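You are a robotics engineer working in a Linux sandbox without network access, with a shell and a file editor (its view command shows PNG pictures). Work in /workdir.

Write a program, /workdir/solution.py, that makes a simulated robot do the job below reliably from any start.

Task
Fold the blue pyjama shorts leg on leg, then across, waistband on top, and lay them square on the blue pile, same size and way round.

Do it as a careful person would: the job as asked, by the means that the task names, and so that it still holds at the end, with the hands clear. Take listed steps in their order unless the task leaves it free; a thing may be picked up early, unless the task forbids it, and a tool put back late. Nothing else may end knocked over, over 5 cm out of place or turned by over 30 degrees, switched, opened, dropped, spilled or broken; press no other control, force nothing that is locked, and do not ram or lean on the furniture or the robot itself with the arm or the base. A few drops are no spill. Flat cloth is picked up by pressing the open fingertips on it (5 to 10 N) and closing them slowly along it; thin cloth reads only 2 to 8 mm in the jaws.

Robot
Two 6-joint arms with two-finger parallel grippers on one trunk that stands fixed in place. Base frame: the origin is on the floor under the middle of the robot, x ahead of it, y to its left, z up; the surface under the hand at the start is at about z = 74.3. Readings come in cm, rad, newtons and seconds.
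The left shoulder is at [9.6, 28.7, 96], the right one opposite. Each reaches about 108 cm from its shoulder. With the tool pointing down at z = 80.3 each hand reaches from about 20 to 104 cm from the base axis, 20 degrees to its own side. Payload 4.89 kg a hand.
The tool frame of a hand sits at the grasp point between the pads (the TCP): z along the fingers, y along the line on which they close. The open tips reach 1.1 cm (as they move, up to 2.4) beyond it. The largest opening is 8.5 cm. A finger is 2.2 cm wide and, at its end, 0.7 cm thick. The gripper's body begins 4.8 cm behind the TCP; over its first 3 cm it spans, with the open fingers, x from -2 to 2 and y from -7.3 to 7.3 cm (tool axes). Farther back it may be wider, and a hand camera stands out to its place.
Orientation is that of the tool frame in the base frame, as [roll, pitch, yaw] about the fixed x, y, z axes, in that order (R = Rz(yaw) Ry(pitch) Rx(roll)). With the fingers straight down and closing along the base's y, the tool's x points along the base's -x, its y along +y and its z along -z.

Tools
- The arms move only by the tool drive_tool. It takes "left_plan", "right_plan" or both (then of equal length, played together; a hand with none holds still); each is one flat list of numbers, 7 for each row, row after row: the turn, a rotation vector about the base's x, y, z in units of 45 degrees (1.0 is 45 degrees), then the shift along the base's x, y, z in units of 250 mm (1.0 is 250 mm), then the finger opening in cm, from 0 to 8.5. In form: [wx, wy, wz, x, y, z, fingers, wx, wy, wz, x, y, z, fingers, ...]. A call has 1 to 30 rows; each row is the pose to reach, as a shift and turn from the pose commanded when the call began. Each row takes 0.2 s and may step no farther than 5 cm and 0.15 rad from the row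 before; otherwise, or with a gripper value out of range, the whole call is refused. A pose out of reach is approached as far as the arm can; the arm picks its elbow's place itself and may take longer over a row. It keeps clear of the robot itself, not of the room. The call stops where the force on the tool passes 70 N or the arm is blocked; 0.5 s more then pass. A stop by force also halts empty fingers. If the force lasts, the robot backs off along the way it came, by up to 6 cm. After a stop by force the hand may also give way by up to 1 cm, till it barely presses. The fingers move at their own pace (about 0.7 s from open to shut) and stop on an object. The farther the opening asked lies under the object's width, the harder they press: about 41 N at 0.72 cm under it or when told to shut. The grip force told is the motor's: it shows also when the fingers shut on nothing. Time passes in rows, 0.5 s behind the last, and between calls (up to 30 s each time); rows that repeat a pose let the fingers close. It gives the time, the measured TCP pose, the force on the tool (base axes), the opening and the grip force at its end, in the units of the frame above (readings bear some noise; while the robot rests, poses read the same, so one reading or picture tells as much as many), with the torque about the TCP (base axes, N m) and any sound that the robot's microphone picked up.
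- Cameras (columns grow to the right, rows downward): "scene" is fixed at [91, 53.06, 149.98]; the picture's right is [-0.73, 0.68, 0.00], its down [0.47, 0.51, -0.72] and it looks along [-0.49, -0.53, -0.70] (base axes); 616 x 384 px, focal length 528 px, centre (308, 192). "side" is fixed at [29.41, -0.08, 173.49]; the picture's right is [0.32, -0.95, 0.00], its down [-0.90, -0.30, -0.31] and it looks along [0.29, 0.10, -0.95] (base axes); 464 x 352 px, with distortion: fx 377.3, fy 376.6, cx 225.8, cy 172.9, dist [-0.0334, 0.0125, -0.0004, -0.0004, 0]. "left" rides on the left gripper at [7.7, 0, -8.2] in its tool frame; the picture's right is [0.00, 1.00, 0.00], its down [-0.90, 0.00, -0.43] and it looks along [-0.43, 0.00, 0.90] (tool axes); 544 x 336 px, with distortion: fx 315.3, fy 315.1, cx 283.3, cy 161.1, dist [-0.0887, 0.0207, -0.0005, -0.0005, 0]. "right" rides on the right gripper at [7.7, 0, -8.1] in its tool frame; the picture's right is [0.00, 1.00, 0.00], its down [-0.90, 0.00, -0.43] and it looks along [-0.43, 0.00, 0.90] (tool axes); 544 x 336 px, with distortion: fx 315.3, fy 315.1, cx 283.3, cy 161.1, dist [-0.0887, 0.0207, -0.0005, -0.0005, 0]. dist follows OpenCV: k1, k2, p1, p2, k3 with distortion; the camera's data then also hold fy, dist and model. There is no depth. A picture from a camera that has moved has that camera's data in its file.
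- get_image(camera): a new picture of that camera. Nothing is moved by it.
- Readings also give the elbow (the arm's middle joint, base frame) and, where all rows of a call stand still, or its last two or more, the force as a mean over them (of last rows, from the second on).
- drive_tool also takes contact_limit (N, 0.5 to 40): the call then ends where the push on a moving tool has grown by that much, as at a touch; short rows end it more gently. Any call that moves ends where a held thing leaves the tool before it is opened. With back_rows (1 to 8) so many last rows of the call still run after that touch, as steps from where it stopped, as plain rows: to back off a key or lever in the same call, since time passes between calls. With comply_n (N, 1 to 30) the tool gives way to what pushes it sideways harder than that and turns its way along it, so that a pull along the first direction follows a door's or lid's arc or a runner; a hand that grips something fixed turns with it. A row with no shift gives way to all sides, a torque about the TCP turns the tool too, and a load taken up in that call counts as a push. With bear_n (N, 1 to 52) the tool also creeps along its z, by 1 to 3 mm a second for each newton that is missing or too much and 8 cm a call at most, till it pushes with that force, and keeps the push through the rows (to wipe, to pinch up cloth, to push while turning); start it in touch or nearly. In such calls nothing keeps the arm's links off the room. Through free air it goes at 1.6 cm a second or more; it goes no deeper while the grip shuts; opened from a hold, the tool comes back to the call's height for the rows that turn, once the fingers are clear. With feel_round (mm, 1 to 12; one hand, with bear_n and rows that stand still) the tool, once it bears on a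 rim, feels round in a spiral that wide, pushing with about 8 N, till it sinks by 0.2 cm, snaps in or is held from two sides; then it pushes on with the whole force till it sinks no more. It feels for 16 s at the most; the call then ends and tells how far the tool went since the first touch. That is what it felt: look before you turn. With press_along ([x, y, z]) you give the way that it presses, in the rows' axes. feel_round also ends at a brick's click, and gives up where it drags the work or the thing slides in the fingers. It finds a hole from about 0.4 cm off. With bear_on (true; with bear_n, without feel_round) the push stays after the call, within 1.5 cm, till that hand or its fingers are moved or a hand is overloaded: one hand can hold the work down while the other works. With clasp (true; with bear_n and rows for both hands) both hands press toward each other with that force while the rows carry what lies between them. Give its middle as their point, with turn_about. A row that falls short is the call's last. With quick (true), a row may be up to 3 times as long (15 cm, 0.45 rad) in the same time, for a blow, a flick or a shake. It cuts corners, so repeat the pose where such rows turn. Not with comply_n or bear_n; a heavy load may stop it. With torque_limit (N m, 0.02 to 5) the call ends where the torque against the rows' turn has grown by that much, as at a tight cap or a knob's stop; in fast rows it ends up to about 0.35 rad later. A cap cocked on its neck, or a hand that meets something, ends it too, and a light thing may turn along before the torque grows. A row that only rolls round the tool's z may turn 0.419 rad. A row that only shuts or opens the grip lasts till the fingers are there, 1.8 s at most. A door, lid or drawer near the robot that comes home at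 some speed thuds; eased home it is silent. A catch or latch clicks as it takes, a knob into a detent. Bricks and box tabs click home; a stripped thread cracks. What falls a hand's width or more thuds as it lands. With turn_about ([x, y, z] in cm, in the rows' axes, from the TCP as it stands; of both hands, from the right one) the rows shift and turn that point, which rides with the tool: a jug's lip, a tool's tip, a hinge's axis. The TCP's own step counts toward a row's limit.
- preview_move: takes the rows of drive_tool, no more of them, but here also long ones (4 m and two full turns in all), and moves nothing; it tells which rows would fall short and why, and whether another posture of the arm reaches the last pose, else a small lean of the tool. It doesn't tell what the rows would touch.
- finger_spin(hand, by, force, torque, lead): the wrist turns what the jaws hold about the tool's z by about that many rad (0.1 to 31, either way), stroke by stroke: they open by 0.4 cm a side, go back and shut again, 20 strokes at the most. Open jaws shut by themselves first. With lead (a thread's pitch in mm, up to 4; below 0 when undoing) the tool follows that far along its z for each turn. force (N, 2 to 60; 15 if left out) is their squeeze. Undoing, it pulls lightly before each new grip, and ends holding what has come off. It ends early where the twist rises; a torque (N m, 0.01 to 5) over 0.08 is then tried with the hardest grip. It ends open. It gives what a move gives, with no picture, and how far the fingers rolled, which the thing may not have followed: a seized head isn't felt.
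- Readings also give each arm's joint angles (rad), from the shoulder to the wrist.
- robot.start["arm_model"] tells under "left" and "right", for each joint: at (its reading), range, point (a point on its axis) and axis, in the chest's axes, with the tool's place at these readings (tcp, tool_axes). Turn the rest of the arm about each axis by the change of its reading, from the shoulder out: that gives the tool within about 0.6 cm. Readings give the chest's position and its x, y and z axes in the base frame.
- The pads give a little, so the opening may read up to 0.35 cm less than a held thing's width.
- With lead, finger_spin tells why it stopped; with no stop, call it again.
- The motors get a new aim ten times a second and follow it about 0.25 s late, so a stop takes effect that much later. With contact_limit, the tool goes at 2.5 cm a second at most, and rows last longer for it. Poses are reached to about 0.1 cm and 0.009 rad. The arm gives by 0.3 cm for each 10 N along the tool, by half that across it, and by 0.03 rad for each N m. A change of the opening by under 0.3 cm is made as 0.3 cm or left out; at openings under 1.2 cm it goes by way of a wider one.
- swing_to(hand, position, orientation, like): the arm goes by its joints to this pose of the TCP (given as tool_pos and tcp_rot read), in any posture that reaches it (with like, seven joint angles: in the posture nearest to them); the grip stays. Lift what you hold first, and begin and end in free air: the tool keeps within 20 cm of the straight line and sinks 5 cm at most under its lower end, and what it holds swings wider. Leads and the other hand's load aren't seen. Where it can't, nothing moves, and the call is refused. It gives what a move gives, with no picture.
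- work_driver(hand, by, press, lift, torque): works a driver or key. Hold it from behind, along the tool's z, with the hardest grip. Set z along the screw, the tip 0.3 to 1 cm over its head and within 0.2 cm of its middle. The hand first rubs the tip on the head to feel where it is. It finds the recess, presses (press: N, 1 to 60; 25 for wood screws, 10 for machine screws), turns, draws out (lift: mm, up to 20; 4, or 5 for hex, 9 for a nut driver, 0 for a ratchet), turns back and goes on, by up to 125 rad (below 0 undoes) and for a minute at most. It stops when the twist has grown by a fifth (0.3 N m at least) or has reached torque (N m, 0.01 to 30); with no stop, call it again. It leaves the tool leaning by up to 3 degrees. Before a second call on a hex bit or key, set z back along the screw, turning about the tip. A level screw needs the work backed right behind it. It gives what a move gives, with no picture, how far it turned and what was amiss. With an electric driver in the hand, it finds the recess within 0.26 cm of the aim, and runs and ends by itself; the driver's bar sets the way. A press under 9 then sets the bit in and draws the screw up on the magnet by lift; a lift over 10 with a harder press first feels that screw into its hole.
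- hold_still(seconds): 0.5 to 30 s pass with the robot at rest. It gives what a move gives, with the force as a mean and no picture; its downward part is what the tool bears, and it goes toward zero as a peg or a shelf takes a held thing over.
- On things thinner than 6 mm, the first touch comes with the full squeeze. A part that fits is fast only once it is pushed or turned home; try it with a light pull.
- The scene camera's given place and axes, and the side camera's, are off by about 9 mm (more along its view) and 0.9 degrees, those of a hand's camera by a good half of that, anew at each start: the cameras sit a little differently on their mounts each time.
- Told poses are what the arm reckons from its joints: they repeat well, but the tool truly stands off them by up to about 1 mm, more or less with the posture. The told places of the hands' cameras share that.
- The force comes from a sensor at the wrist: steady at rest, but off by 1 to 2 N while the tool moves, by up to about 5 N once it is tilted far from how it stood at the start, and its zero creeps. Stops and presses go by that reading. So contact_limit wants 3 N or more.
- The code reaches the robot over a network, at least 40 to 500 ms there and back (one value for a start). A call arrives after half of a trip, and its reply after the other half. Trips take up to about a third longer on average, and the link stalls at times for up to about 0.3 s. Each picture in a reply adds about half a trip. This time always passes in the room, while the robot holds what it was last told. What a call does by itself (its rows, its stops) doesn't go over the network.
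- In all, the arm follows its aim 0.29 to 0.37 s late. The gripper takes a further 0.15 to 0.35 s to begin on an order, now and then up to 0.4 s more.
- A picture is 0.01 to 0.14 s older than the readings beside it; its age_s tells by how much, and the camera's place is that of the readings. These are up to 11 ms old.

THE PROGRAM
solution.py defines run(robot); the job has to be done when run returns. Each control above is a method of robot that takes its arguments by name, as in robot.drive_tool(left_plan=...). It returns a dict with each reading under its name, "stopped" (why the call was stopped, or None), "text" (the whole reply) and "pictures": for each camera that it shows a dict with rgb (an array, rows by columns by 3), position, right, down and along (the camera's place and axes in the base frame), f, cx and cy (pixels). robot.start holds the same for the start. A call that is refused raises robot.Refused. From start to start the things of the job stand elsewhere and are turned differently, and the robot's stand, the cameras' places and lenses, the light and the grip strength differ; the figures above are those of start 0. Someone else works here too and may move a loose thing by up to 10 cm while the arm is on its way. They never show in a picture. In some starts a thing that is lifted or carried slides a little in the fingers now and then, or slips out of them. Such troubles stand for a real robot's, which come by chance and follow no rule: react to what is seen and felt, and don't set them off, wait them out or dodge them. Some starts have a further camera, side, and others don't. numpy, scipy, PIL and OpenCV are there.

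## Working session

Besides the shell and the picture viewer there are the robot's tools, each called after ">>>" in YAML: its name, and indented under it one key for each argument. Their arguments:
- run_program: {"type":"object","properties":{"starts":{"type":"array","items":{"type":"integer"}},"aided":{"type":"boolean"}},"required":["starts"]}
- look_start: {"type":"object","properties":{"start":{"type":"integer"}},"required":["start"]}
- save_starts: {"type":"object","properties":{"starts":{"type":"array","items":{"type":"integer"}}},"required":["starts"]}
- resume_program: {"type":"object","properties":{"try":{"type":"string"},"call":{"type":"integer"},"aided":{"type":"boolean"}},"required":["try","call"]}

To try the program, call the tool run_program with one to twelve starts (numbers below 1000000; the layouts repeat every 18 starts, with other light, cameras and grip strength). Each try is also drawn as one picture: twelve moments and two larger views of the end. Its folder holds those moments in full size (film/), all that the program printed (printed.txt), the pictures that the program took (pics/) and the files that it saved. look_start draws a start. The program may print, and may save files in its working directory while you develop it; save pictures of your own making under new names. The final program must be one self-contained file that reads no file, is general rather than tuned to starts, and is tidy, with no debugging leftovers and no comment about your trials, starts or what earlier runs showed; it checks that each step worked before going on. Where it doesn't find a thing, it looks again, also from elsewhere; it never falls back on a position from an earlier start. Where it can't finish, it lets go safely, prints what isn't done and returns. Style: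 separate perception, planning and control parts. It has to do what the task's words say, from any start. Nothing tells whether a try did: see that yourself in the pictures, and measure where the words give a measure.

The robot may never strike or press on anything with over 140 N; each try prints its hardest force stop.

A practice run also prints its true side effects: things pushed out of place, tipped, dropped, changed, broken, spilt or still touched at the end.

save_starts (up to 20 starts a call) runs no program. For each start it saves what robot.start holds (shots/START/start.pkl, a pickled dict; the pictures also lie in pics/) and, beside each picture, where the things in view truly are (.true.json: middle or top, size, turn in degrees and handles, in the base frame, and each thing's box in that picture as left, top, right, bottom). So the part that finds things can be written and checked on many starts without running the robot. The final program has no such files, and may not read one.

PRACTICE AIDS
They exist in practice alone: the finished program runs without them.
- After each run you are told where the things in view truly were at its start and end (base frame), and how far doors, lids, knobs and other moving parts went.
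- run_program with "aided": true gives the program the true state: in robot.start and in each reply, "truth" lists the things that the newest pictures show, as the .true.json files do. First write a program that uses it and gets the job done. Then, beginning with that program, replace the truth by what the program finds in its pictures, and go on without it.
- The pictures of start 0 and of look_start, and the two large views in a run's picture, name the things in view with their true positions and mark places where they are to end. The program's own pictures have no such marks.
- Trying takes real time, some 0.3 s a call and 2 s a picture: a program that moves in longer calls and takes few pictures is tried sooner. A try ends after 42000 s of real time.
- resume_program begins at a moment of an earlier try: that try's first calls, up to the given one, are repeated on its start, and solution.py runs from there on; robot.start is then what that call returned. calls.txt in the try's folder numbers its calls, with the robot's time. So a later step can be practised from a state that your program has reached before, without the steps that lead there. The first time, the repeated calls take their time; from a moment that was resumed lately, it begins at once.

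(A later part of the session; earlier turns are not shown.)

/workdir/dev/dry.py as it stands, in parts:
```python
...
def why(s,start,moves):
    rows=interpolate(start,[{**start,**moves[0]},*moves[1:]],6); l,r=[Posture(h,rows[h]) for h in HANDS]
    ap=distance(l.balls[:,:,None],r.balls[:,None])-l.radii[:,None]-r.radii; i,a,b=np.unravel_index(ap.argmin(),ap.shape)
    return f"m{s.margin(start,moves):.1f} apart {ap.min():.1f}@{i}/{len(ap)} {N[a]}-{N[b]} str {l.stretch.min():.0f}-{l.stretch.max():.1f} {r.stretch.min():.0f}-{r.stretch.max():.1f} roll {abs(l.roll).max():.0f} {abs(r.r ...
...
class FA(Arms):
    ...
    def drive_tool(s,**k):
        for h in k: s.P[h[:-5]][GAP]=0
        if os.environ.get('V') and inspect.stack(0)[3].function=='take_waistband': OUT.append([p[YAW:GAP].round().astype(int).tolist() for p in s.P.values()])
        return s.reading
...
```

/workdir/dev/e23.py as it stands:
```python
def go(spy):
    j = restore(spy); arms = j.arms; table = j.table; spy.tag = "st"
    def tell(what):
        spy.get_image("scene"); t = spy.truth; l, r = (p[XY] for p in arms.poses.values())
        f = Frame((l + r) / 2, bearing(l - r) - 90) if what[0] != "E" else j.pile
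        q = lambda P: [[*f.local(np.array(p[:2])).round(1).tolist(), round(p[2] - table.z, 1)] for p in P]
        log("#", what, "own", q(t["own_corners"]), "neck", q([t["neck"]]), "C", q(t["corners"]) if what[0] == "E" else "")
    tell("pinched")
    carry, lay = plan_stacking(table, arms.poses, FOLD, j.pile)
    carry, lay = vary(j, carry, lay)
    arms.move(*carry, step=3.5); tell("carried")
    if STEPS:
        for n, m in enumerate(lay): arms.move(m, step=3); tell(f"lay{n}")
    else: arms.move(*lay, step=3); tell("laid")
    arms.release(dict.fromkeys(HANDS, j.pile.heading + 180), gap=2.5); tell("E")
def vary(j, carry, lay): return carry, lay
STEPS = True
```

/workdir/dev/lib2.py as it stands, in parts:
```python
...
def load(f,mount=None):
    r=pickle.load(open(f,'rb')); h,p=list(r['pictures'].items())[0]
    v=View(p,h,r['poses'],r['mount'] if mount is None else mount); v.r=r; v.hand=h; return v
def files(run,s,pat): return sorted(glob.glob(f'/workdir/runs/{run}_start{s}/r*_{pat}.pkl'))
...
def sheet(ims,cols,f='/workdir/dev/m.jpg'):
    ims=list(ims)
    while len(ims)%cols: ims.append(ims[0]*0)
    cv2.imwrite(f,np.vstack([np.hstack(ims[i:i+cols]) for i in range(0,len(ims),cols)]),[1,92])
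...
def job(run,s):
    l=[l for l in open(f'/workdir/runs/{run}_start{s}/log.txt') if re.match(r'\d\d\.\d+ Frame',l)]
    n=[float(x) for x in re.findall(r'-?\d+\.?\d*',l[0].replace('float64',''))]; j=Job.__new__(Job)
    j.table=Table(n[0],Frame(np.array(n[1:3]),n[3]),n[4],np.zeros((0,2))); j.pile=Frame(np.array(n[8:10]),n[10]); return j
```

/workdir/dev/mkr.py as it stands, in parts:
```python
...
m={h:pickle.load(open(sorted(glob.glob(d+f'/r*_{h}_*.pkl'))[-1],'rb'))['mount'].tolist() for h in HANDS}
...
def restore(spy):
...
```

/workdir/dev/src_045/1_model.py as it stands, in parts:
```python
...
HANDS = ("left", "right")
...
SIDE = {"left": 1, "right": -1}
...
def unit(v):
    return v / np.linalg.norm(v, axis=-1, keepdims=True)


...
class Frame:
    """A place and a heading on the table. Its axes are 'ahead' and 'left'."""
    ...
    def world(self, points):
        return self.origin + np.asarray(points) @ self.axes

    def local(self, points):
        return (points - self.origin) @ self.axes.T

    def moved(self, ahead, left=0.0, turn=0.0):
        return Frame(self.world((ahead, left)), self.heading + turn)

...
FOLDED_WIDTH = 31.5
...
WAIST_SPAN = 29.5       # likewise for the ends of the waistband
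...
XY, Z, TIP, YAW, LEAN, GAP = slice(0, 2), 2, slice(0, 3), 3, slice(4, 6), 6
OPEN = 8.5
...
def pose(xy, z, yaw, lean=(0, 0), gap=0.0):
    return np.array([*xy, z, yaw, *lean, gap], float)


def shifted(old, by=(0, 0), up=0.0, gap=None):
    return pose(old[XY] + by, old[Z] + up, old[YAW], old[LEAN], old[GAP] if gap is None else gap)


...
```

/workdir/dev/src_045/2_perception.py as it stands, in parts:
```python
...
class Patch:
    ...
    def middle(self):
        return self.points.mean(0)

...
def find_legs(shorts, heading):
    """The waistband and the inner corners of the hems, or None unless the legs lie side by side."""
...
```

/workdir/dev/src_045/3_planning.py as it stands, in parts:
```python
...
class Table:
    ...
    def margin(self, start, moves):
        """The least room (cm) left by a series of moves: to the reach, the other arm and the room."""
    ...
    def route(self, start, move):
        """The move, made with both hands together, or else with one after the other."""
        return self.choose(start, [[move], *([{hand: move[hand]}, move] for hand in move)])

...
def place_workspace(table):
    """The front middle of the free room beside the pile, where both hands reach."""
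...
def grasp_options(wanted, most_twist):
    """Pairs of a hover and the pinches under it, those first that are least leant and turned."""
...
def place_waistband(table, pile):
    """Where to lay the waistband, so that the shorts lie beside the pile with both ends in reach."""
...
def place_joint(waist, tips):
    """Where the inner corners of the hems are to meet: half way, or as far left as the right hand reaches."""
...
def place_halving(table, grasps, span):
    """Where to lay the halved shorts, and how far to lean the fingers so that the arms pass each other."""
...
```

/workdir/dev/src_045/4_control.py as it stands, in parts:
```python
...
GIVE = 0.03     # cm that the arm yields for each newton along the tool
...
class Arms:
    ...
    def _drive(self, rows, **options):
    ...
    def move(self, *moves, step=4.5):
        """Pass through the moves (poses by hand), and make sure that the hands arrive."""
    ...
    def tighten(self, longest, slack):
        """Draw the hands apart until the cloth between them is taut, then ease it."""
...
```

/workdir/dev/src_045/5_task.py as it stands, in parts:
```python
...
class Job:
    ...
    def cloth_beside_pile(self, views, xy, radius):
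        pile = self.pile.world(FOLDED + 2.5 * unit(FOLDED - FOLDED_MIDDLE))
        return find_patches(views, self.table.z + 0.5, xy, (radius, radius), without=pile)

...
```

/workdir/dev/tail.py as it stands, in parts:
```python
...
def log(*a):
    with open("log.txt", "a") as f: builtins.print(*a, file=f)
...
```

>>> resume_program:
  try: "045_start2050"
  call: 152
  aided: true

```text
start 2050: the program ran to its end; ended at 324 s after 16 calls; force stops 0; side effects: none; picture: runs/046_start2050/film.png
truly, at the start (base frame, cm): blue pyjama shorts middle [60.5, 29.5, 76.2], its own corners (two of the hem, then the upper outer ends) [[63.9, 36.9, 73.7], [63.2, 19.3, 73.7], [60.1, 30.7, 75.7], [63.2, 31.4, 76.4]], the middle of its top edge [65.2, 36.3, 76.0], 21% lying open; folded pyjama shorts middle [70.8, -6.1, 76.0], turned -104.0 degrees; folded pyjama shorts middle [69.5, -4.9, 74.3], turned -106.0 degrees
truly, at the end (base frame, cm): blue pyjama shorts middle [69.5, -3.4, 77.9], its own corners (two of the hem, then the upper outer ends) [[73.7, -19.1, 79.4], [72.8, -19.6, 76.9], [82.1, -12.1, 78.7], [83.7, -9.7, 77.6]], the middle of its top edge [86.0, 3.4, 77.7], 30% lying open; folded pyjama shorts middle [70.7, -6.1, 76.0], turned -104.0 degrees; folded pyjama shorts middle [69.4, -4.8, 74.3], turned -107.0 degrees
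```

```bash
cd /workdir/dev; grep '^#' ../runs/046_start2050/log.txt; ls ../runs/046_start2050/ ../runs/046_start2050/film | head -40; cat > sc.py <<'E'
# sc.py run start: crops of scene pictures round the shorts
from lib2 import *
ims=[]
for f in files(sys.argv[1],sys.argv[2],'scene_*'):
    r=pickle.load(open(f,'rb')); p=r['pictures']['scene']; t=[t for t in r['truth'] if 'own_corners' in t][0]
    d=np.array(t['centre'])-p['position']; u=int(p['cx']+p['f']*(d@p['right'])/(d@p['along'])); v=int(p['cy']+p['f']*(d@p['down'])/(d@p['along']))
    im=cv2.getRectSubPix(np.ascontiguousarray(p['rgb'][...,::-1]),(240,240),(u,v)); ims.append(cv2.resize(im,None,fx=2,fy=2,interpolation=cv2.INTER_CUBIC))
sheet(ims,4)
E
python sc.py 046 2050
```

```text
# pinched own [[-16.1, -15.2, 1.4], [-16.9, -15.5, 4.6], [22.6, -4.1, 1.4], [23.5, -1.9, 0.2]] neck [[22.4, 11.1, 0.8]] C 
# carried own [[1.3, -14.1, 12.5], [-4.1, -14.8, 12.0], [3.2, -4.6, 7.7], [1.7, -1.4, 6.0]] neck [[3.2, 10.1, 7.6]] C 
# lay0 own [[1.5, -14.2, 8.7], [-3.7, -15.2, 8.1], [3.3, -4.8, 3.8], [1.9, -1.7, 2.1]] neck [[3.3, 10.0, 3.5]] C 
# lay1 own [[1.7, -14.3, 5.7], [-3.6, -15.2, 5.2], [3.6, -4.9, 1.0], [2.6, -1.7, -0.1]] neck [[3.1, 10.4, 0.5]] C 
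# lay2 own [[4.9, -13.7, 3.1], [1.2, -14.9, 3.1], [11.4, -4.7, 0.5], [11.6, -1.3, -0.1]] neck [[11.6, 11.0, 0.3]] C 
# lay3 own [[16.2, -13.2, 5.2], [14.2, -14.3, 3.1], [22.7, -4.7, 4.8], [23.8, -1.9, 3.8]] neck [[22.6, 11.2, 3.9]] C 
# lay4 own [[16.5, -13.8, 5.7], [15.7, -14.4, 3.1], [22.9, -4.8, 5.0], [23.9, -2.1, 3.9]] neck [[22.9, 11.2, 4.0]] C 
# E own [[-7.6, -27.5, 5.6], [-8.3, -28.2, 3.1], [-1.1, -18.7, 4.9], [-0.1, -16.0, 3.8]] neck [[-1.0, -2.7, 3.9]] C [[-7.0, -27.4, 4.4], [-0.9, -0.9, 4.3], [-26.5, -0.4, 4.5], [-26.4, -28.1, 5.2]]
../runs/046_start2050/:
calls.txt
film
film.png
log.txt
pics
printed.txt
r001_scene_st.pkl
r003_scene_st.pkl
r005_scene_st.pkl
r007_scene_st.pkl
r009_scene_st.pkl
r011_scene_st.pkl
r013_scene_st.pkl
r016_scene_st.pkl
solution.py
text.txt

../runs/046_start2050/film:
00_0s.png
01_24s.png
02_50s.png
03_69s.png
04_102s.png
05_130s.png
06_168s.png
07_215s.png
08_266s.png
09_300s.png
10_315s.png
11_324s.png
```

View /workdir/dev/m.jpg

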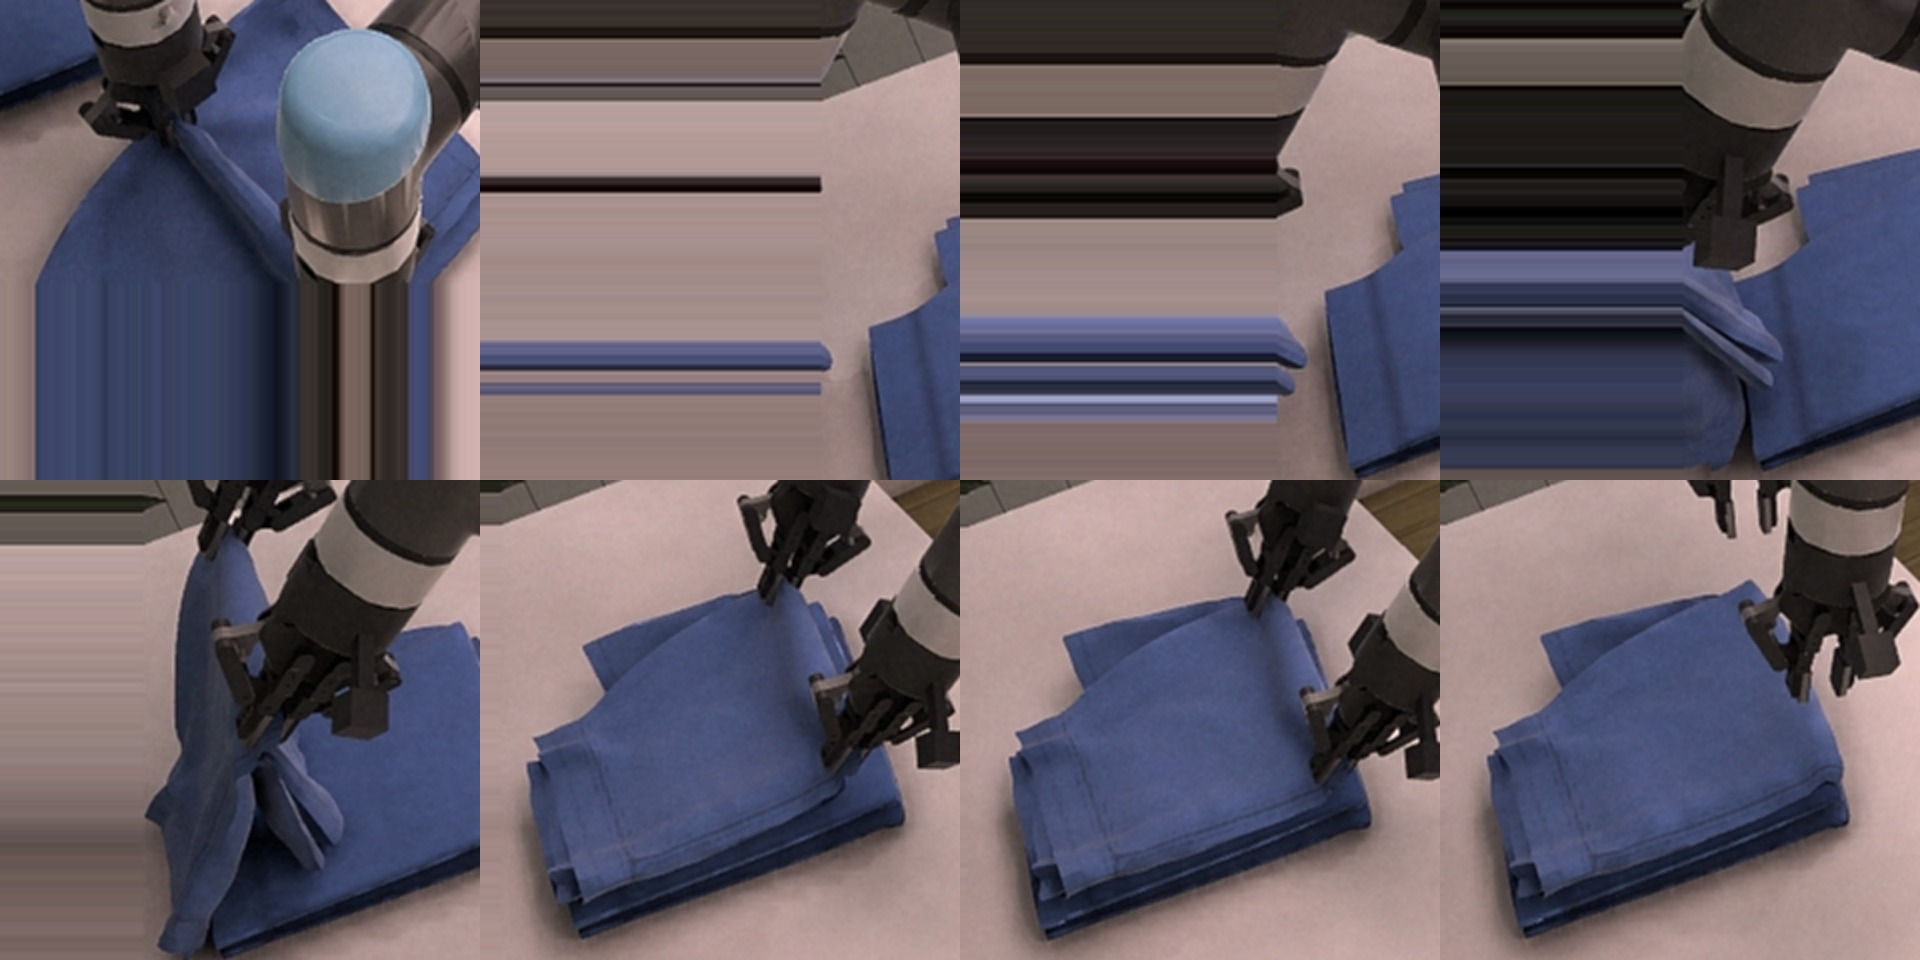

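```bash
cd /workdir/dev
cat >> e23.py <<'E'
STEPS = False
TILT = dict(left=0, right=0); APART = 0; TURN = 0; LEFT = 0
def vary(j, carry, lay):
    ax = j.pile.axes; pivot = j.pile.moved(-24, -15.2); to = pivot.moved(0, LEFT, TURN)
    def f(m):
        return {h: pose(to.world(pivot.local(p[XY] + SIDE[h] * APART / 2 * ax[1])), p[Z], p[YAW] + TURN, p[LEAN] + SIDE[h] * TILT[h] * ax[1]) for h, p in m.items()}
    carry, lay = [f(m) for m in carry], [f(m) for m in lay]
    log("# margin", j.table.margin(j.arms.poses, carry + lay).round(1))
    return carry, lay
E
python mkr.py 045 2050 e23.py "$(cat fold2050.txt)" "TILT['right']=17"
```

```text
(no output)
```

>>> resume_program:
  try: "045_start2050"
  call: 152
  aided: true

```text
start 2050: the program ran to its end; ended at 303 s after 2 calls; force stops 0; side effects: pyjama shorts is still touched; picture: runs/047_start2050/film.png
truly, at the start (base frame, cm): blue pyjama shorts middle [60.5, 29.5, 76.2], its own corners (two of the hem, then the upper outer ends) [[63.9, 36.9, 73.7], [63.2, 19.3, 73.7], [60.1, 30.7, 75.7], [63.2, 31.4, 76.4]], the middle of its top edge [65.2, 36.3, 76.0], 21% lying open; folded pyjama shorts middle [70.8, -6.1, 76.0], turned -104.0 degrees; folded pyjama shorts middle [69.5, -4.9, 74.3], turned -106.0 degrees
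truly, at the end (base frame, cm): blue pyjama shorts middle [67.3, 31.5, 84.6], its own corners (two of the hem, then the upper outer ends) [[64.6, 17.0, 75.6], [59.2, 16.7, 76.5], [74.6, 26.9, 73.8], [75.3, 29.3, 73.7]], the middle of its top edge [75.4, 42.1, 73.9], 14% lying open; folded pyjama shorts middle [70.8, -6.1, 76.0], turned -104.0 degrees; folded pyjama shorts middle [69.5, -4.9, 74.3], turned -106.0 degrees
Setback('a hand did not arrive ')
```

```bash
cd /workdir/dev; grep '^# margin' ../runs/047_start2050/log.txt; python mkr.py 045 2050 e23.py "$(cat fold2050.txt)" "APART=-1.0"
```

```text
# margin -5.4
```

>>> resume_program:
  try: "045_start2050"
  call: 152
  aided: true

```text
start 2050: the program ran to its end; ended at 317 s after 8 calls; force stops 0; side effects: none; picture: runs/048_start2050/film.png
truly, at the start (base frame, cm): blue pyjama shorts middle [60.5, 29.5, 76.2], its own corners (two of the hem, then the upper outer ends) [[63.9, 36.9, 73.7], [63.2, 19.3, 73.7], [60.1, 30.7, 75.7], [63.2, 31.4, 76.4]], the middle of its top edge [65.2, 36.3, 76.0], 21% lying open; folded pyjama shorts middle [70.8, -6.1, 76.0], turned -104.0 degrees; folded pyjama shorts middle [69.5, -4.9, 74.3], turned -106.0 degrees
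truly, at the end (base frame, cm): blue pyjama shorts middle [69.6, -3.3, 77.9], its own corners (two of the hem, then the upper outer ends) [[73.7, -19.3, 78.4], [71.5, -19.4, 76.9], [82.5, -11.9, 78.6], [83.9, -9.6, 77.4]], the middle of its top edge [86.1, 3.7, 77.7], 30% lying open; folded pyjama shorts middle [70.2, -5.9, 76.0], turned -104.0 degrees; folded pyjama shorts middle [69.5, -4.9, 74.3], turned -106.0 degrees
```

```bash
cd /workdir/dev; grep -E '^#|move' ../runs/048_start2050/log.txt | cut -c1-250
```

```text
# pinched own [[-16.1, -15.2, 1.4], [-16.9, -15.5, 4.6], [22.6, -4.1, 1.4], [23.5, -1.9, 0.2]] neck [[22.4, 11.1, 0.8]] C 
# margin 1.4
2 t=307 st:move n=29 | l [ 89.34   2.09 105.14] F[-1.1 -0.5 -2.8] w0.68 g48.1 | r [ 84.24 -18.54 105.  ] F[-2.2  0.2 -3.7] w0.71 g75.3 
# carried own [[1.2, -14.1, 12.6], [-4.3, -14.9, 12.2], [3.7, -4.9, 7.6], [2.1, -1.6, 5.9]] neck [[3.1, 10.0, 7.5]] C 
4 t=312 st:move n=20 | l [62.45  8.9  80.43] F[-0.3 -0.3 -1.5] w0.65 g48.7 | r [ 57.14 -11.76  80.36] F[-0.7  0.  -1.2] w0.71 g75.8 
# laid own [[16.4, -13.9, 4.7], [14.3, -14.4, 3.1], [23.2, -4.6, 4.7], [24.0, -1.9, 3.6]] neck [[22.7, 11.5, 4.0]] C 
6 t=314 st:release/move n=1 | l [62.44  8.9  80.41] F[-0.9 -0.2 -1.5] w2.48 g0.4 | r [ 57.14 -11.76  80.35] F[-1.6  0.1 -1.9] w2.51 g0.1 
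7 t=316 st:release/move n=7 | l [60.27  9.36 89.81] F[-0.9  0.6 -1.4] w2.48 g0.3 | r [ 55.12 -11.36  89.72] F[-1.   0.3 -1.3] w2.51 g0.1 
# E own [[-7.5, -27.7, 4.6], [-9.6, -28.4, 3.1], [-0.8, -18.4, 4.8], [0.0, -15.9, 3.6]] neck [[-1.0, -2.4, 3.9]] C [[-6.7, -27.7, 5.7], [-0.9, -0.5, 4.4], [-27.1, -1.6, 5.7], [-26.2, -27.9, 5.2]]
```

```bash
cd /workdir/dev
cat > e24.py <<'E'
PRE = 1.6; INWARD = 0; REST = 3; RESHUT = 0; AGAIN = False; CARRY = False
def go(spy):
    j = restore(spy); arms = j.arms; spy.tag = "w"; force = 6.5
    def shut():
        arms.reading = spy.drive_tool(**{f"{hand}_plan": [0.0] * 7 for hand in HANDS}); arms.gap.update(dict.fromkeys(HANDS, 0.0))
    l, r = arms.poses.values(); way = unit(l[XY] - r[XY])
    rows = {hand: np.array([shifted(p, gap=gap) for gap in np.linspace(p[GAP], PRE, 6)]) for hand, p in arms.poses.items()}
    for hand, poses in rows.items():
        poses[-1, Z] += GIVE * (force - REST); poses[::2, YAW] += 0.8; poses[-1, XY] -= SIDE[hand] * INWARD * way
    arms._drive(rows); shut()
    for _ in range(RESHUT):
        arms.move({h: shifted(p, gap=1.3) for h, p in arms.poses.items()}); shut()
    arms.holding = set(HANDS)
    arms.move({hand: shifted(p, -(0.7 - min(INWARD, .7)) * SIDE[hand] * way, up=2) for hand, p in arms.poses.items()})
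    if AGAIN: shut()
    arms.tighten(WAIST_SPAN + 5, 0.3); log("span", arms.span)
E
cat > sh.sh <<'E'
cut -c1-200 /workdir/runs/$1_start*/log.txt | tail -n +2 | sed -E 's/\| ([lr]) \[[^]]*\]/| \1/g'
E
python mkr.py 045 2051 e24.py "AGAIN=True"
```

```text
(no output)
```

>>> resume_program:
  try: "045_start2051"
  call: 101
  aided: true

```text
start 2051: the program ran to its end; ended at 221 s after 6 calls; force stops 0; side effects: pyjama shorts is still touched; picture: runs/049_start2051/film.png
truly, at the start (base frame, cm): blue pyjama shorts middle [74.1, 1.3, 76.8], its own corners (two of the hem, then the upper outer ends) [[78.1, 8.3, 74.3], [75.7, -9.2, 74.3], [73.8, 2.4, 76.2], [76.9, 2.8, 76.9]], the middle of its top edge [79.3, 7.6, 76.6], 21% lying open; folded pyjama shorts middle [80.2, -40.3, 76.6], turned -98.0 degrees
truly, at the end (base frame, cm): blue pyjama shorts middle [78.4, 10.8, 75.1], its own corners (two of the hem, then the upper outer ends) [[59.3, 38.5, 74.6], [51.6, -16.8, 75.6], [98.5, -8.4, 75.8], [101.4, 25.9, 75.7]], the middle of its top edge [100.6, 9.5, 74.5], 77% lying open; snake plant middle [116.8, 51.5, 99.1], turned -83.0 degrees; folded pyjama shorts middle [78.2, -39.8, 74.9], turned -101.0 degrees; folded pyjama shorts middle [80.2, -40.3, 76.6], turned -98.0 degrees
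```

```bash
cd /workdir/dev; sh sh.sh 049; grep -A12 -e '--- 2' ../runs/049_start2051/text.txt | cut -c1-300 | head -8; python mkr.py 045 2051 e24.py "INWARD=0.8"
```

```text
1 t=209 w: n=6 | l F[ 0.3 -1.4  5.4] w1.48 g2.2 | r F[0.1 1.  5.3] w1.4 g1.9 
2 t=215 w:shut n=1 | l F[ 0.5 -4.6  5.3] w0.8 g11.0 | r F[1.8 5.  4. ] w0.28 g14.6 
3 t=217 w:move n=1 | l F[-0.1 -0.6 -0.8] w0.4 g52.9 | r F[ 1.   0.9 -0.7] w0.28 g14.0 
4 t=218 w:shut n=1 | l F[ 0.  -0.4 -0.8] w0.4 g53.4 | r F[ 1.   1.  -0.5] w0.28 g14.3 
5 t=220 w:tighten/feel n=5 | l F[ 0.1 -1.8 -0.6] w0.4 g52.9 | r F[ 1.   2.7 -0.4] w0.28 g14.2 STOP stopped in row 3 (left hand): the force on the tool changed b
6 t=221 w:tighten/move n=1 | l F[ 0.  -0.2 -0.7] w0.4 g52.3 | r F[ 1.   1.4 -0.3] w0.28 g14.3 
span 30.252972238938373
real 101.54438185691833
--- 2
t: 214.8
left_tool_pos: [100.02, 24.34, 77.11]
left_tcp_rot: [-3.14, 0.353, 3.035]
left_contact_force: [0.5, -4.6, 5.3]
left_mean force: [0.46, -4.03, 5.34]
left_wrist_torque: [-0.29, 0.17, -0.08]
left_opening: 0.8
```

>>> resume_program:
  try: "045_start2051"
  call: 101
  aided: true

```text
start 2051: the program ran to its end; ended at 219 s after 5 calls; force stops 0; side effects: pyjama shorts is still touched; picture: runs/050_start2051/film.png
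truly, at the start (base frame, cm): blue pyjama shorts middle [74.1, 1.3, 76.8], its own corners (two of the hem, then the upper outer ends) [[78.1, 8.3, 74.3], [75.7, -9.2, 74.3], [73.8, 2.4, 76.2], [76.9, 2.8, 76.9]], the middle of its top edge [79.3, 7.6, 76.6], 21% lying open; folded pyjama shorts middle [80.2, -40.3, 76.6], turned -98.0 degrees
truly, at the end (base frame, cm): blue pyjama shorts middle [78.4, 10.5, 75.1], its own corners (two of the hem, then the upper outer ends) [[59.3, 38.4, 74.6], [51.5, -17.0, 75.6], [98.7, -7.1, 75.6], [101.7, 25.3, 75.9]], the middle of its top edge [100.6, 8.0, 74.4], 77% lying open; snake plant middle [116.8, 51.5, 99.1], turned -83.0 degrees; folded pyjama shorts middle [78.2, -39.8, 74.9], turned -101.0 degrees; folded pyjama shorts middle [80.2, -40.3, 76.6], turned -98.0 degrees
```

```bash
cd /workdir/dev; sh sh.sh 050
```

```text
1 t=209 w: n=6 | l F[1.  3.  5.4] w1.48 g1.1 | r F[0.5 0.5 5.5] w1.45 g3.6 
2 t=215 w:shut n=1 | l F[ 0.8 -2.   4.9] w0.8 g12.6 | r F[0.5 4.  5.2] w0.35 g52.6 
3 t=216 w:move n=1 | l F[-0.3 -2.  -0.3] w0.75 g10.7 | r F[ 0.6  3.4 -1. ] w0.35 g52.7 
4 t=218 w:tighten/feel n=5 | l F[ 0.7 -2.4 -0.4] w0.28 g15.8 | r F[ 0.8  3.4 -0.3] w0.35 g52.2 STOP stopped in row 3 (left hand): the force on the tool changed 
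5 t=219 w:tighten/move n=1 | l F[ 0.  -1.3 -0.9] w0.25 g51.4 | r F[ 0.5  1.9 -0.8] w0.35 g53.1 
span 29.80147140768522
real 82.66853213310242
```

```bash
cd /workdir/dev; python mkr.py 045 2051 e24.py "PRE=0.9"
```

```text
(no output)
```

>>> resume_program:
  try: "045_start2051"
  call: 101

```text
start 2051: the program ran to its end; ended at 215 s after 5 calls; force stops 0; side effects: pyjama shorts is still touched; picture: runs/051_start2051/film.png
truly, at the start (base frame, cm): blue pyjama shorts middle [74.1, 1.3, 76.8], its own corners (two of the hem, then the upper outer ends) [[78.1, 8.3, 74.3], [75.7, -9.2, 74.3], [73.8, 2.4, 76.2], [76.9, 2.8, 76.9]], the middle of its top edge [79.3, 7.6, 76.6], 21% lying open; folded pyjama shorts middle [80.2, -40.3, 76.6], turned -98.0 degrees
truly, at the end (base frame, cm): blue pyjama shorts middle [78.4, 10.3, 75.1], its own corners (two of the hem, then the upper outer ends) [[59.4, 38.3, 74.6], [51.5, -17.0, 75.6], [98.5, -7.3, 75.7], [101.9, 25.9, 76.1]], the middle of its top edge [100.6, 7.9, 74.4], 78% lying open; snake plant middle [116.8, 51.5, 99.1], turned -83.0 degrees; folded pyjama shorts middle [78.2, -39.8, 74.9], turned -101.0 degrees; folded pyjama shorts middle [80.2, -40.3, 76.6], turned -98.0 degrees
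```

```bash
cd /workdir/dev; sh sh.sh 051; python mkr.py 045 2051 e24.py "RESHUT=2"
```

```text
1 t=209 w: n=6 | l F[-0.5 -1.2  4.6] w0.68 g2.7 | r F[1.5 4.5 5.2] w0.93 g8.1 
2 t=211 w:shut n=1 | l F[ 0.2 -6.4  4.4] w0.25 g46.9 | r F[1.  7.  7.5] w0.35 g52.6 
3 t=212 w:move n=1 | l F[ 0.4 -0.7 -1.1] w0.25 g46.7 | r F[ 0.8  2.2 -0.6] w0.33 g52.7 
4 t=214 w:tighten/feel n=5 | l F[ 0.2 -1.1  1. ] w0.25 g46.7 | r F[ 1.   3.3 -0.1] w0.33 g52.4 STOP stopped in row 3 (right hand): the force on the tool changed
5 t=215 w:tighten/move n=1 | l F[ 0.2 -0.2  0.5] w0.25 g46.9 | r F[ 0.6  2.3 -0.5] w0.33 g52.8 
span 30.15440426707099
real 54.70177698135376
```

>>> resume_program:
  try: "045_start2051"
  call: 101

```text
start 2051: the program ran to its end; ended at 233 s after 9 calls; force stops 0; side effects: pyjama shorts is still touched; picture: runs/052_start2051/film.png
truly, at the start (base frame, cm): blue pyjama shorts middle [74.1, 1.3, 76.8], its own corners (two of the hem, then the upper outer ends) [[78.1, 8.3, 74.3], [75.7, -9.2, 74.3], [73.8, 2.4, 76.2], [76.9, 2.8, 76.9]], the middle of its top edge [79.3, 7.6, 76.6], 21% lying open; folded pyjama shorts middle [80.2, -40.3, 76.6], turned -98.0 degrees
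truly, at the end (base frame, cm): blue pyjama shorts middle [78.4, 10.8, 75.1], its own corners (two of the hem, then the upper outer ends) [[59.3, 38.4, 74.6], [51.6, -16.8, 75.6], [98.7, -8.4, 75.9], [101.4, 26.2, 75.6]], the middle of its top edge [100.7, 9.6, 74.5], 77% lying open; snake plant middle [116.8, 51.5, 99.1], turned -83.0 degrees; folded pyjama shorts middle [78.2, -39.8, 74.9], turned -101.0 degrees; folded pyjama shorts middle [80.2, -40.3, 76.6], turned -98.0 degrees
```

```bash
cd /workdir/dev; sh sh.sh 052
```

```text
1 t=209 w: n=6 | l F[ 0.3 -1.4  5.4] w1.48 g2.2 | r F[0.1 1.  5.3] w1.4 g1.9 
2 t=215 w:shut n=1 | l F[ 0.5 -4.6  5.3] w0.8 g11.0 | r F[1.8 5.  4. ] w0.28 g14.6 
3 t=217 w:move n=1 | l F[ 0.  -1.7  4.5] w1.35 g0.8 | r F[1.2 1.5 4.1] w1.27 g0.0 
4 t=220 w:shut n=1 | l F[-0.5 -4.3  4.3] w0.35 g52.9 | r F[1.7 5.1 3. ] w0.2 g52.3 
5 t=222 w:move n=1 | l F[ 0.2 -1.6  5.2] w1.27 g0.6 | r F[0.7 1.3 3.3] w1.32 g0.0 
6 t=228 w:shut n=1 | l F[ 0.  -2.7  3.9] w0.55 g9.4 | r F[1.4 3.6 2.4] w0.35 g6.4 
7 t=230 w:move n=1 | l F[0.6 1.2 0.2] w0.53 g8.1 | r F[ 1.2 -0.2 -0.8] w0.2 g53.0 
8 t=232 w:tighten/feel n=5 | l F[ 0.3 -1.7  0.6] w0.53 g8.2 | r F[ 1.   2.2 -0.2] w0.2 g52.6 STOP stopped in row 3 (left hand): the force on the tool changed by
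9 t=233 w:tighten/move n=1 | l F[ 0.3  0.4 -0.3] w0.53 g7.7 | r F[ 0.9  0.6 -0.7] w0.2 g52.7 
span 30.68231323443416
real 170.4442114830017
```

```bash
cd /workdir/dev; cat ed.py; grep -n -B8 'do not reach' ../runs/045_start2038/log.txt | cut -c1-220 | sed -E 's/[a-z_\/<>]*\/([a-z_]+\/[a-z_]+) /\1 /'; grep -m1 Frame ../runs/045_start2038/log.txt; ls ../runs/045_start2038/*join*; cat dry.py | head -70
```

```text
def sub(f,a,b,n=1):
    s=open(f).read(); assert a in s,(f,a); open(f,'w').write(s.replace(a,b,n))
def cut(f,a,b,new=''):
    s=open(f).read(); i=s.index(a); j=s.index(b,i) if b else len(s); open(f,'w').write(s[:i]+new+s[j:])
M,P,L,C,T=['/workdir/dev/src/'+x for x in ('1_model.py','2_perception.py','3_planning.py','4_control.py','5_task.py')]
170-185 t=367 join:press/move n=1 | l [65.57 30.02 76.83] F[0.7 0.  1.6] w1.51 g0.1 | r [61.81 13.85 76.95] F[-0.7  0.1  4.5] w1.57 g0.1 
171-186 t=368 join:press/move n=1 | l [65.58 30.02 76.79] F[ 0.2 -0.3  4.4] w1.51 g0.0 
172-187 t=369 join:close_legs/move n=4 | l [64.5 26.7 76.8] F[1.  1.8 4.6] w1.51 g0.4 | r [62.92 17.12 76.97] F[ 0.  -1.2  3.5] w1.57 g0.1 
173-188 t=370 join:release/move n=1 | l [64.5  26.68 76.8 ] F[0.9 1.6 4.8] w1.51 g0.0 | r [62.92 17.13 76.96] F[-0.2 -1.3  3.7] w1.57 g0.0 
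174-189 t=373 join:release/move n=6 | l [64.9  33.62 85.81] F[-0.4 -0.4 -0.4] w1.51 g0.1 | r [61.4   9.91 85.95] F[ 0.1 -0.6 -1.1] w1.57 g0.0 
175-190 t=377 join:travel/move n=13 | l [ 64.36  21.04 127.35] F[ 0.2 -0.1  0.1] w8.53 g0.0 | r [ 71.98 -30.92 102.14] F[ 0.5 -0.6 -0.3] w8.53 g0.0 
176-# legs 1887 -46 3.0
177-# tips 1.4 4.3 [ 6. 32.]
178:# !! the hands do not reach both ends of the centre line |
74.04000184776703 Frame(origin=array([53.24, -9.79]), heading=np.float64(-3.5)) 70.64019575859086 294 [118.07  67.88] Frame(origin=array([ 90.77, -11.67]), heading=np.float64(15.220630242014956))
../runs/045_start2038/r191_left_join.pkl
../runs/045_start2038/r253_left_join.pkl
# kinematic dry run: fake robot + fake perception, on measured layouts.  dry.py 'seeds' [layouts]
from lib2 import *
import builtins,inspect,traceback,lib2; builtins.log=lambda *a: None
LAY=pickle.load(open('lay3.pkl','rb'))
N=sum([[n]*k for n,k in (('upper',9),('elbow',4),('fore',9),('w1',4),('w2',4),('tool',5),('knuck',4),('cam',2))],[])
def why(s,start,moves):
    rows=interpolate(start,[{**start,**moves[0]},*moves[1:]],6); l,r=[Posture(h,rows[h]) for h in HANDS]
    ap=distance(l.balls[:,:,None],r.balls[:,None])-l.radii[:,None]-r.radii; i,a,b=np.unravel_index(ap.argmin(),ap.shape)
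    return f"m{s.margin(start,moves):.1f} apart {ap.min():.1f}@{i}/{len(ap)} {N[a]}-{N[b]} str {l.stretch.min():.0f}-{l.stretch.max():.1f} {r.stretch.min():.0f}-{r.stretch.max():.1f} roll {abs(l.roll).max():.0f} {abs(r.roll).max():.0f} low {min((x.balls[...,2]-x.radii).min() for x in (l,r))-s.z:.1f}"
old=Table.choose; OUT=[]; WHY=['']
def choose(s,start,options):
    seen=[]
    try:
        r=old(s,start,(seen.append(o) or o for o in options)); w=inspect.stack(0)[1].function
        if os.environ.get('V') and w in('plan_laying','plan_sliding'): OUT.append(f'{w[5:8]}{len(seen)-1}')
        return r
    except Setback: WHY[0]=why(s,start,max(seen,key=lambda m:s.margin(start,m))) if seen else 'none'; raise
Table.choose=choose
class FA(Arms):
    def __init__(s): s.P={'left':pose((55,30),105,0,gap=8.5),'right':pose((55,-30),105,0,gap=8.5)}; s.holding=set(); s.t=0; s.robot=s; s.gap={h:8.5 for h in HANDS}; s.reading={'stopped':None}; s.slip=1e9; s.empty=None
    def drive_tool(s,**k):
        for h in k: s.P[h[:-5]][GAP]=0
        if os.environ.get('V') and inspect.stack(0)[3].function=='take_waistband': OUT.append([p[YAW:GAP].round().astype(int).tolist() for p in s.P.values()])
        return s.reading
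    poses=property(lambda s:{h:p.copy() for h,p in s.P.items()})
    def _drive(s,rows,**k):
        n=len(next(iter(rows.values())))
        if s.t>s.slip and s.holding: s.slip=1e9; s.empty=rng.choice(sorted(s.holding)); n=rng.integers(1,n+1); rows={h:r[:n] for h,r in rows.items()}
        mv=[{h:r[i] for h,r in rows.items()} for i in range(n)]
        if s.T.margin(s.P,mv)<-1: OUT.append("\n    MARGIN "+'/'.join(f.function for f in inspect.stack(0)[1:4])+' '+why(s.T,s.P,mv))
        for h,r in rows.items():
            t,a=tool_frame(np.vstack([s.P[h],r])); assert distance(t[1:],t[:-1]).max()<5 and Rotation.from_matrix(a[1:]@a[:-1].transpose(0,2,1)).magnitude().max()<.15 and n<=30
            s.P[h]=pose_of_tool(h,*tool_frame(r[-1]),r[-1,GAP]); s.gap[h]=r[-1,GAP]
        s.t+=len(r)*.2+.7
    def thickness(s,h): return 0 if h==s.empty else .6
    def look(s,h): s.t+=.4
    def push(s,h): return max(0,(s.floor-s.P[h][Z])/.03)
    def feel(s,m):
        for h in m: s.P[h][Z]=s.floor
    def tighten(s,longest,slack):
        l,r=s.P.values(); w=unit(l[XY]-r[XY]); d=min(longest,s.taut.pop(0))-s.span
        s.move({h:shifted(p,SIDE[h]*w*d/2) for h,p in s.P.items()},step=.5)
def setup(n,seed):
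    keys=[k for k in LAY if k%18==n]; z,o,hd,depth,pl,pc,yaw=LAY[keys[seed%len(keys)]]; jit=seed>0
    j=Job.__new__(Job); j.arms=FA(); j.arms.floor=z+.3; d=jit*rng.uniform(-1,1,2); j.pile=Frame(pc+d,yaw); f=Frame(o+d,hd)
    j.table=Table(z,f,depth,pl+d); j.Q=[]; j.arms.T=j.table; j.near=place_workspace(j.table); j.seen_at=f.world((21,24)); j.layings=0
    class P:
        whole=True; middle=j.seen_at
        def corner(s,outward,*a): return Corner(j.near.world(j.Q.pop(0)),wrap(outward+180+jit*rng.normal()*20),90)
        sharp_corner=corner; corner_again=lambda s,c:c
    j.S=[]; j.cloth_beside_pile=lambda *a:[(j.S.pop(0) or P)() if j.S else P()]
    return j,f
lib2.find_pile=lambda *a:None; lib2.find_patches=lambda *a:[1]; lib2.lies_square=lambda *a:True
def patch(fr,poly,mirror=True):
    poly=np.array(poly,float)
    if mirror: poly=np.vstack([poly,poly[::-1]*(1,-1)])
    G=grid((-60,-40),(5,40),.2); m=np.zeros(G.shape[:2],np.uint8); cv2.fillPoly(m,[np.int32((poly+(60,40))[:,::-1]/.2)],1)
    return Patch(fr.world(G[m>0]),fr.world(trace(poly)),True,np.zeros(m.sum()))
TENT=[(0,17.5),(-4,17.5),(-17,23),(-37,30),(-36,20),(-26,0)]
LEGS=lambda g:[(0,18),(-4,18),(-25,26),(-45,24),(-45,g),(-27,.6),(-27,0)]
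oph=lib2.place_halving; END=[0]
def ph(*a): r=oph(*a); END[0]=r[0]; return r
lib2.place_halving=ph
opj=lib2.place_joint; JOINT=[0]
def pj(*a): JOINT[0]=opj(*a); return JOINT[0]
lib2.place_joint=pj
if __name__=='__main__':
  for n,seed in product(map(int,sys.argv[2:]) if sys.argv[2:] else range(18),eval(sys.argv[1])):
    rng=np.random.default_rng(100*seed+n); jit=seed>0; R=lambda *s:jit*rng.normal(size=len(s))*s
    j,f=setup(n,seed); a=j.arms; z=j.table.z; OUT.clear(); WHY[0]=''; builtins.log=lambda *x: OUT.append(x[1:]) if x[0] in('# ahead','# halving') else None
```

```bash
cd /workdir/dev; sed -n 71,120p dry.py; cat d2.sh; cat > t30.py <<'E'
from dry import *
j=job('045','2038'); v=load('/workdir/runs/045_start2038/r191_left_join.pkl'); p=j.cloth_beside_pile([v],v.eye[:2]+(15,0),60)[0]
j.near=place_workspace(j.table); waist,tips=find_legs(p,j.near.heading); joint=place_joint(waist,tips); middle=Frame((tips['left']+tips['right'])/2,joint.heading)
print(place_waistband(j.table,j.pile),waist,middle)
ends=waist.moved(-4),middle.moved(4.2); T=j.table
for mt,hands in product((0,15),(HANDS,HANDS[::-1])):
    wanted={hand: pose(end.origin, T.z + 0.2, end.heading, gap=OPEN) for hand, end in zip(hands, ends)}
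    O=list(grasp_options(wanted,mt)); M=[T.margin(m[0],m) for m in O]; print(mt,hands,len(O),sum(m>=0 for m in M), O and why(T,O[np.argmax(M)][0],O[np.argmax(M)]))
    for h,g in [o for o,m in zip(O,M) if m>=0][:12]:
        r=[]
        for fn in (lambda:len(T.route(v.r['poses'],h)),lambda:place_halving(T,g,39)[1]):
            try: r.append(fn())
            except Setback: r.append('X '+(WHY[0] if not r else ''))
        print('  ',[q[YAW:GAP].round().tolist() for q in g.values()],r)
E
python t30.py
```

```text
    if seed>=100: a.slip=rng.uniform(10,200)
    def rest():
        w=place_waistband(j.table,j.pile); OUT.extend(['W',f.local(w.origin).round(),round(w.heading-f.heading)]); w=w.moved(*R(1,1,2)); g=6+R(1.3)[0]; a.taut+=[29.5+R(1)[0],38+R(1)[0]]
        return [lambda:patch(st.moved(*((-12,0,0)+R(1.5,1,3))),TENT),None,None,lambda:patch(w,LEGS(g)),lambda:patch(JOINT[0].moved(45),LEGS(1.5)),lambda:patch(END[0].moved(23,2),[(0,0),(0,-18.5),(-4,-18.5),(-21,-26),(-47,-28.5),(-45,0)],False)]
    def once(): j.fold_on_to_pile(*j.fold_leg_on_leg(*j.close_legs(j.spread(j.find_shorts()))))
    try:
      try:
        st=place_laying(j.table,j.pile); OUT+=[f.local(st.origin).round(),round(st.heading-f.heading)]
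        j.Q=[(16,-3)+R(3,5),(3,8)+R(2,6)]; a.taut=[42+R(4)[0],64]; j.S=[lambda:patch(f.moved(31,24),[(0,10),(-20,10)])]+[None]*4+rest()
        once(); a.floor=z+4; j.pat_flat(); a.floor=z+.3; j.inspect_pile(); OUT.append(round(a.t)); a.slip=1e9
        j.let_go(); j.check_pile(); a.floor=z+4; j.S=[lambda:patch(f.moved(31,24),[(0,2),(-2,2)]),lambda:patch(j.near.moved(35,-6),[(0,10),(-35,10)])]; op=j.check_pile
        def tl(): a.floor=z+.3; op()
        j.check_pile=tl; j.Q=[(14,6)+R(3,7),(3,8)+R(2,6),(14,0)+R(3,5)]; a.taut=[48,44,62,62]; w3=st.moved(-20)
        j.S+=[None]*7+[lambda:patch(w3,[(-30,30),(-24,20),(0,rng.choice([-1,1])*16),(-24,-20),(-30,-30),(-35,-20),(-35,20)],False),None,None]+rest(); once()
      except Setback as e:
        if 'no cloth' not in str(e): raise
        OUT.append(('slip',a.empty,traceback.extract_tb(e.__traceback__)[2].name)); j.let_go(); j.check_pile(); j.look_down('left',j.seen_at,55)
      print(n,seed,'ok',*OUT)
    except Setback as e:
        print(n,seed,'FAIL',e,*OUT,[t.name for t in traceback.extract_tb(e.__traceback__)][2:6],WHY[0])
(python dry.py "$1" 0 1 2 3 4 5 6 7 8 > a.txt 2>&1 &  python dry.py "$1" 9 10 11 12 13 14 15 16 17 > b.txt 2>&1; wait); cat a.txt b.txt | sed 's/array//g'Traceback (most recent call last):
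  File "/workdir/dev/t30.py", line 2, in <module>
    j=job('045','2038'); v=load('/workdir/runs/045_start2038/r191_left_join.pkl'); p=j.cloth_beside_pile([v],v.eye[:2]+(15,0),60)[0]
                                                                                     ~~~~~~~~~~~~~~~~~~~^^^^^^^^^^^^^^^^^^^^^^^^^
  File "<string>", line 1159, in cloth_beside_pile
TypeError: <lambda>() got an unexpected keyword argument 'without'
```

```bash
cd /workdir/dev; sed -i '1a lib2.find_patches=find_patches' t30.py; python t30.py
```

```text
Frame(origin=array([103.67,  15.08]), heading=-8.5) Frame(origin=array([104.47,  15.53]), heading=np.float64(-11.0)) Frame(origin=array([61.01, 21.8 ]), heading=np.float64(-8.211116044909746))
0 ('left', 'right') 112 6 m1.1 apart 4.1@1/2 fore-w2 str 73-75.8 73-73.2 roll 4 48 low 2.0
   [[-11.0, 29.0, -6.0], [-8.0, 20.0, -3.0]] [1, 'X ']
   [[-11.0, 20.0, -4.0], [-8.0, 0.0, -0.0]] [2, 'X ']
   [[-11.0, 29.0, -6.0], [-8.0, 10.0, -1.0]] [2, 'X ']
   [[-11.0, 20.0, -4.0], [172.0, -0.0, 0.0]] ['X m-0.1 apart 2.9@32/34 w2-cam str 71-77.3 63-76.0 roll 4 134 low 8.7', 'X ']
   [[-11.0, 29.0, -6.0], [-8.0, 20.0, -3.0]] [1, 'X ']
   [[-11.0, 29.0, -6.0], [172.0, 49.0, -7.0]] [1, 'X ']
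0 ('right', 'left') 0 0 []
15 ('left', 'right') 384 22 m1.5 apart 4.6@0/2 w2-tool str 73-75.8 72-72.3 roll 4 33 low 2.0
   [[-11.0, 29.0, -6.0], [-8.0, 20.0, -3.0]] [1, 'X ']
   [[-26.0, 18.0, -9.0], [-8.0, 0.0, -0.0]] [2, 'X ']
   [[-26.0, 18.0, -9.0], [-23.0, 0.0, -0.0]] [2, 'X ']
   [[-26.0, 18.0, -9.0], [7.0, 0.0, 0.0]] [2, 'X ']
   [[-26.0, 18.0, -9.0], [172.0, -0.0, 0.0]] [2, 'X ']
   [[-26.0, 27.0, -13.0], [-8.0, 10.0, -1.0]] [1, 'X ']
   [[-26.0, 27.0, -13.0], [-23.0, 9.0, -4.0]] [2, 'X ']
   [[-26.0, 27.0, -13.0], [7.0, 10.0, 1.0]] [1, 'X ']
   [[-11.0, 20.0, -4.0], [-8.0, 0.0, -0.0]] [2, 'X ']
   [[-11.0, 20.0, -4.0], [-23.0, 0.0, -0.0]] [2, 'X ']
   [[-11.0, 20.0, -4.0], [7.0, 0.0, 0.0]] [2, 'X ']
   [[-11.0, 29.0, -6.0], [-8.0, 10.0, -1.0]] [2, 'X ']
15 ('right', 'left') 0 0 []
```

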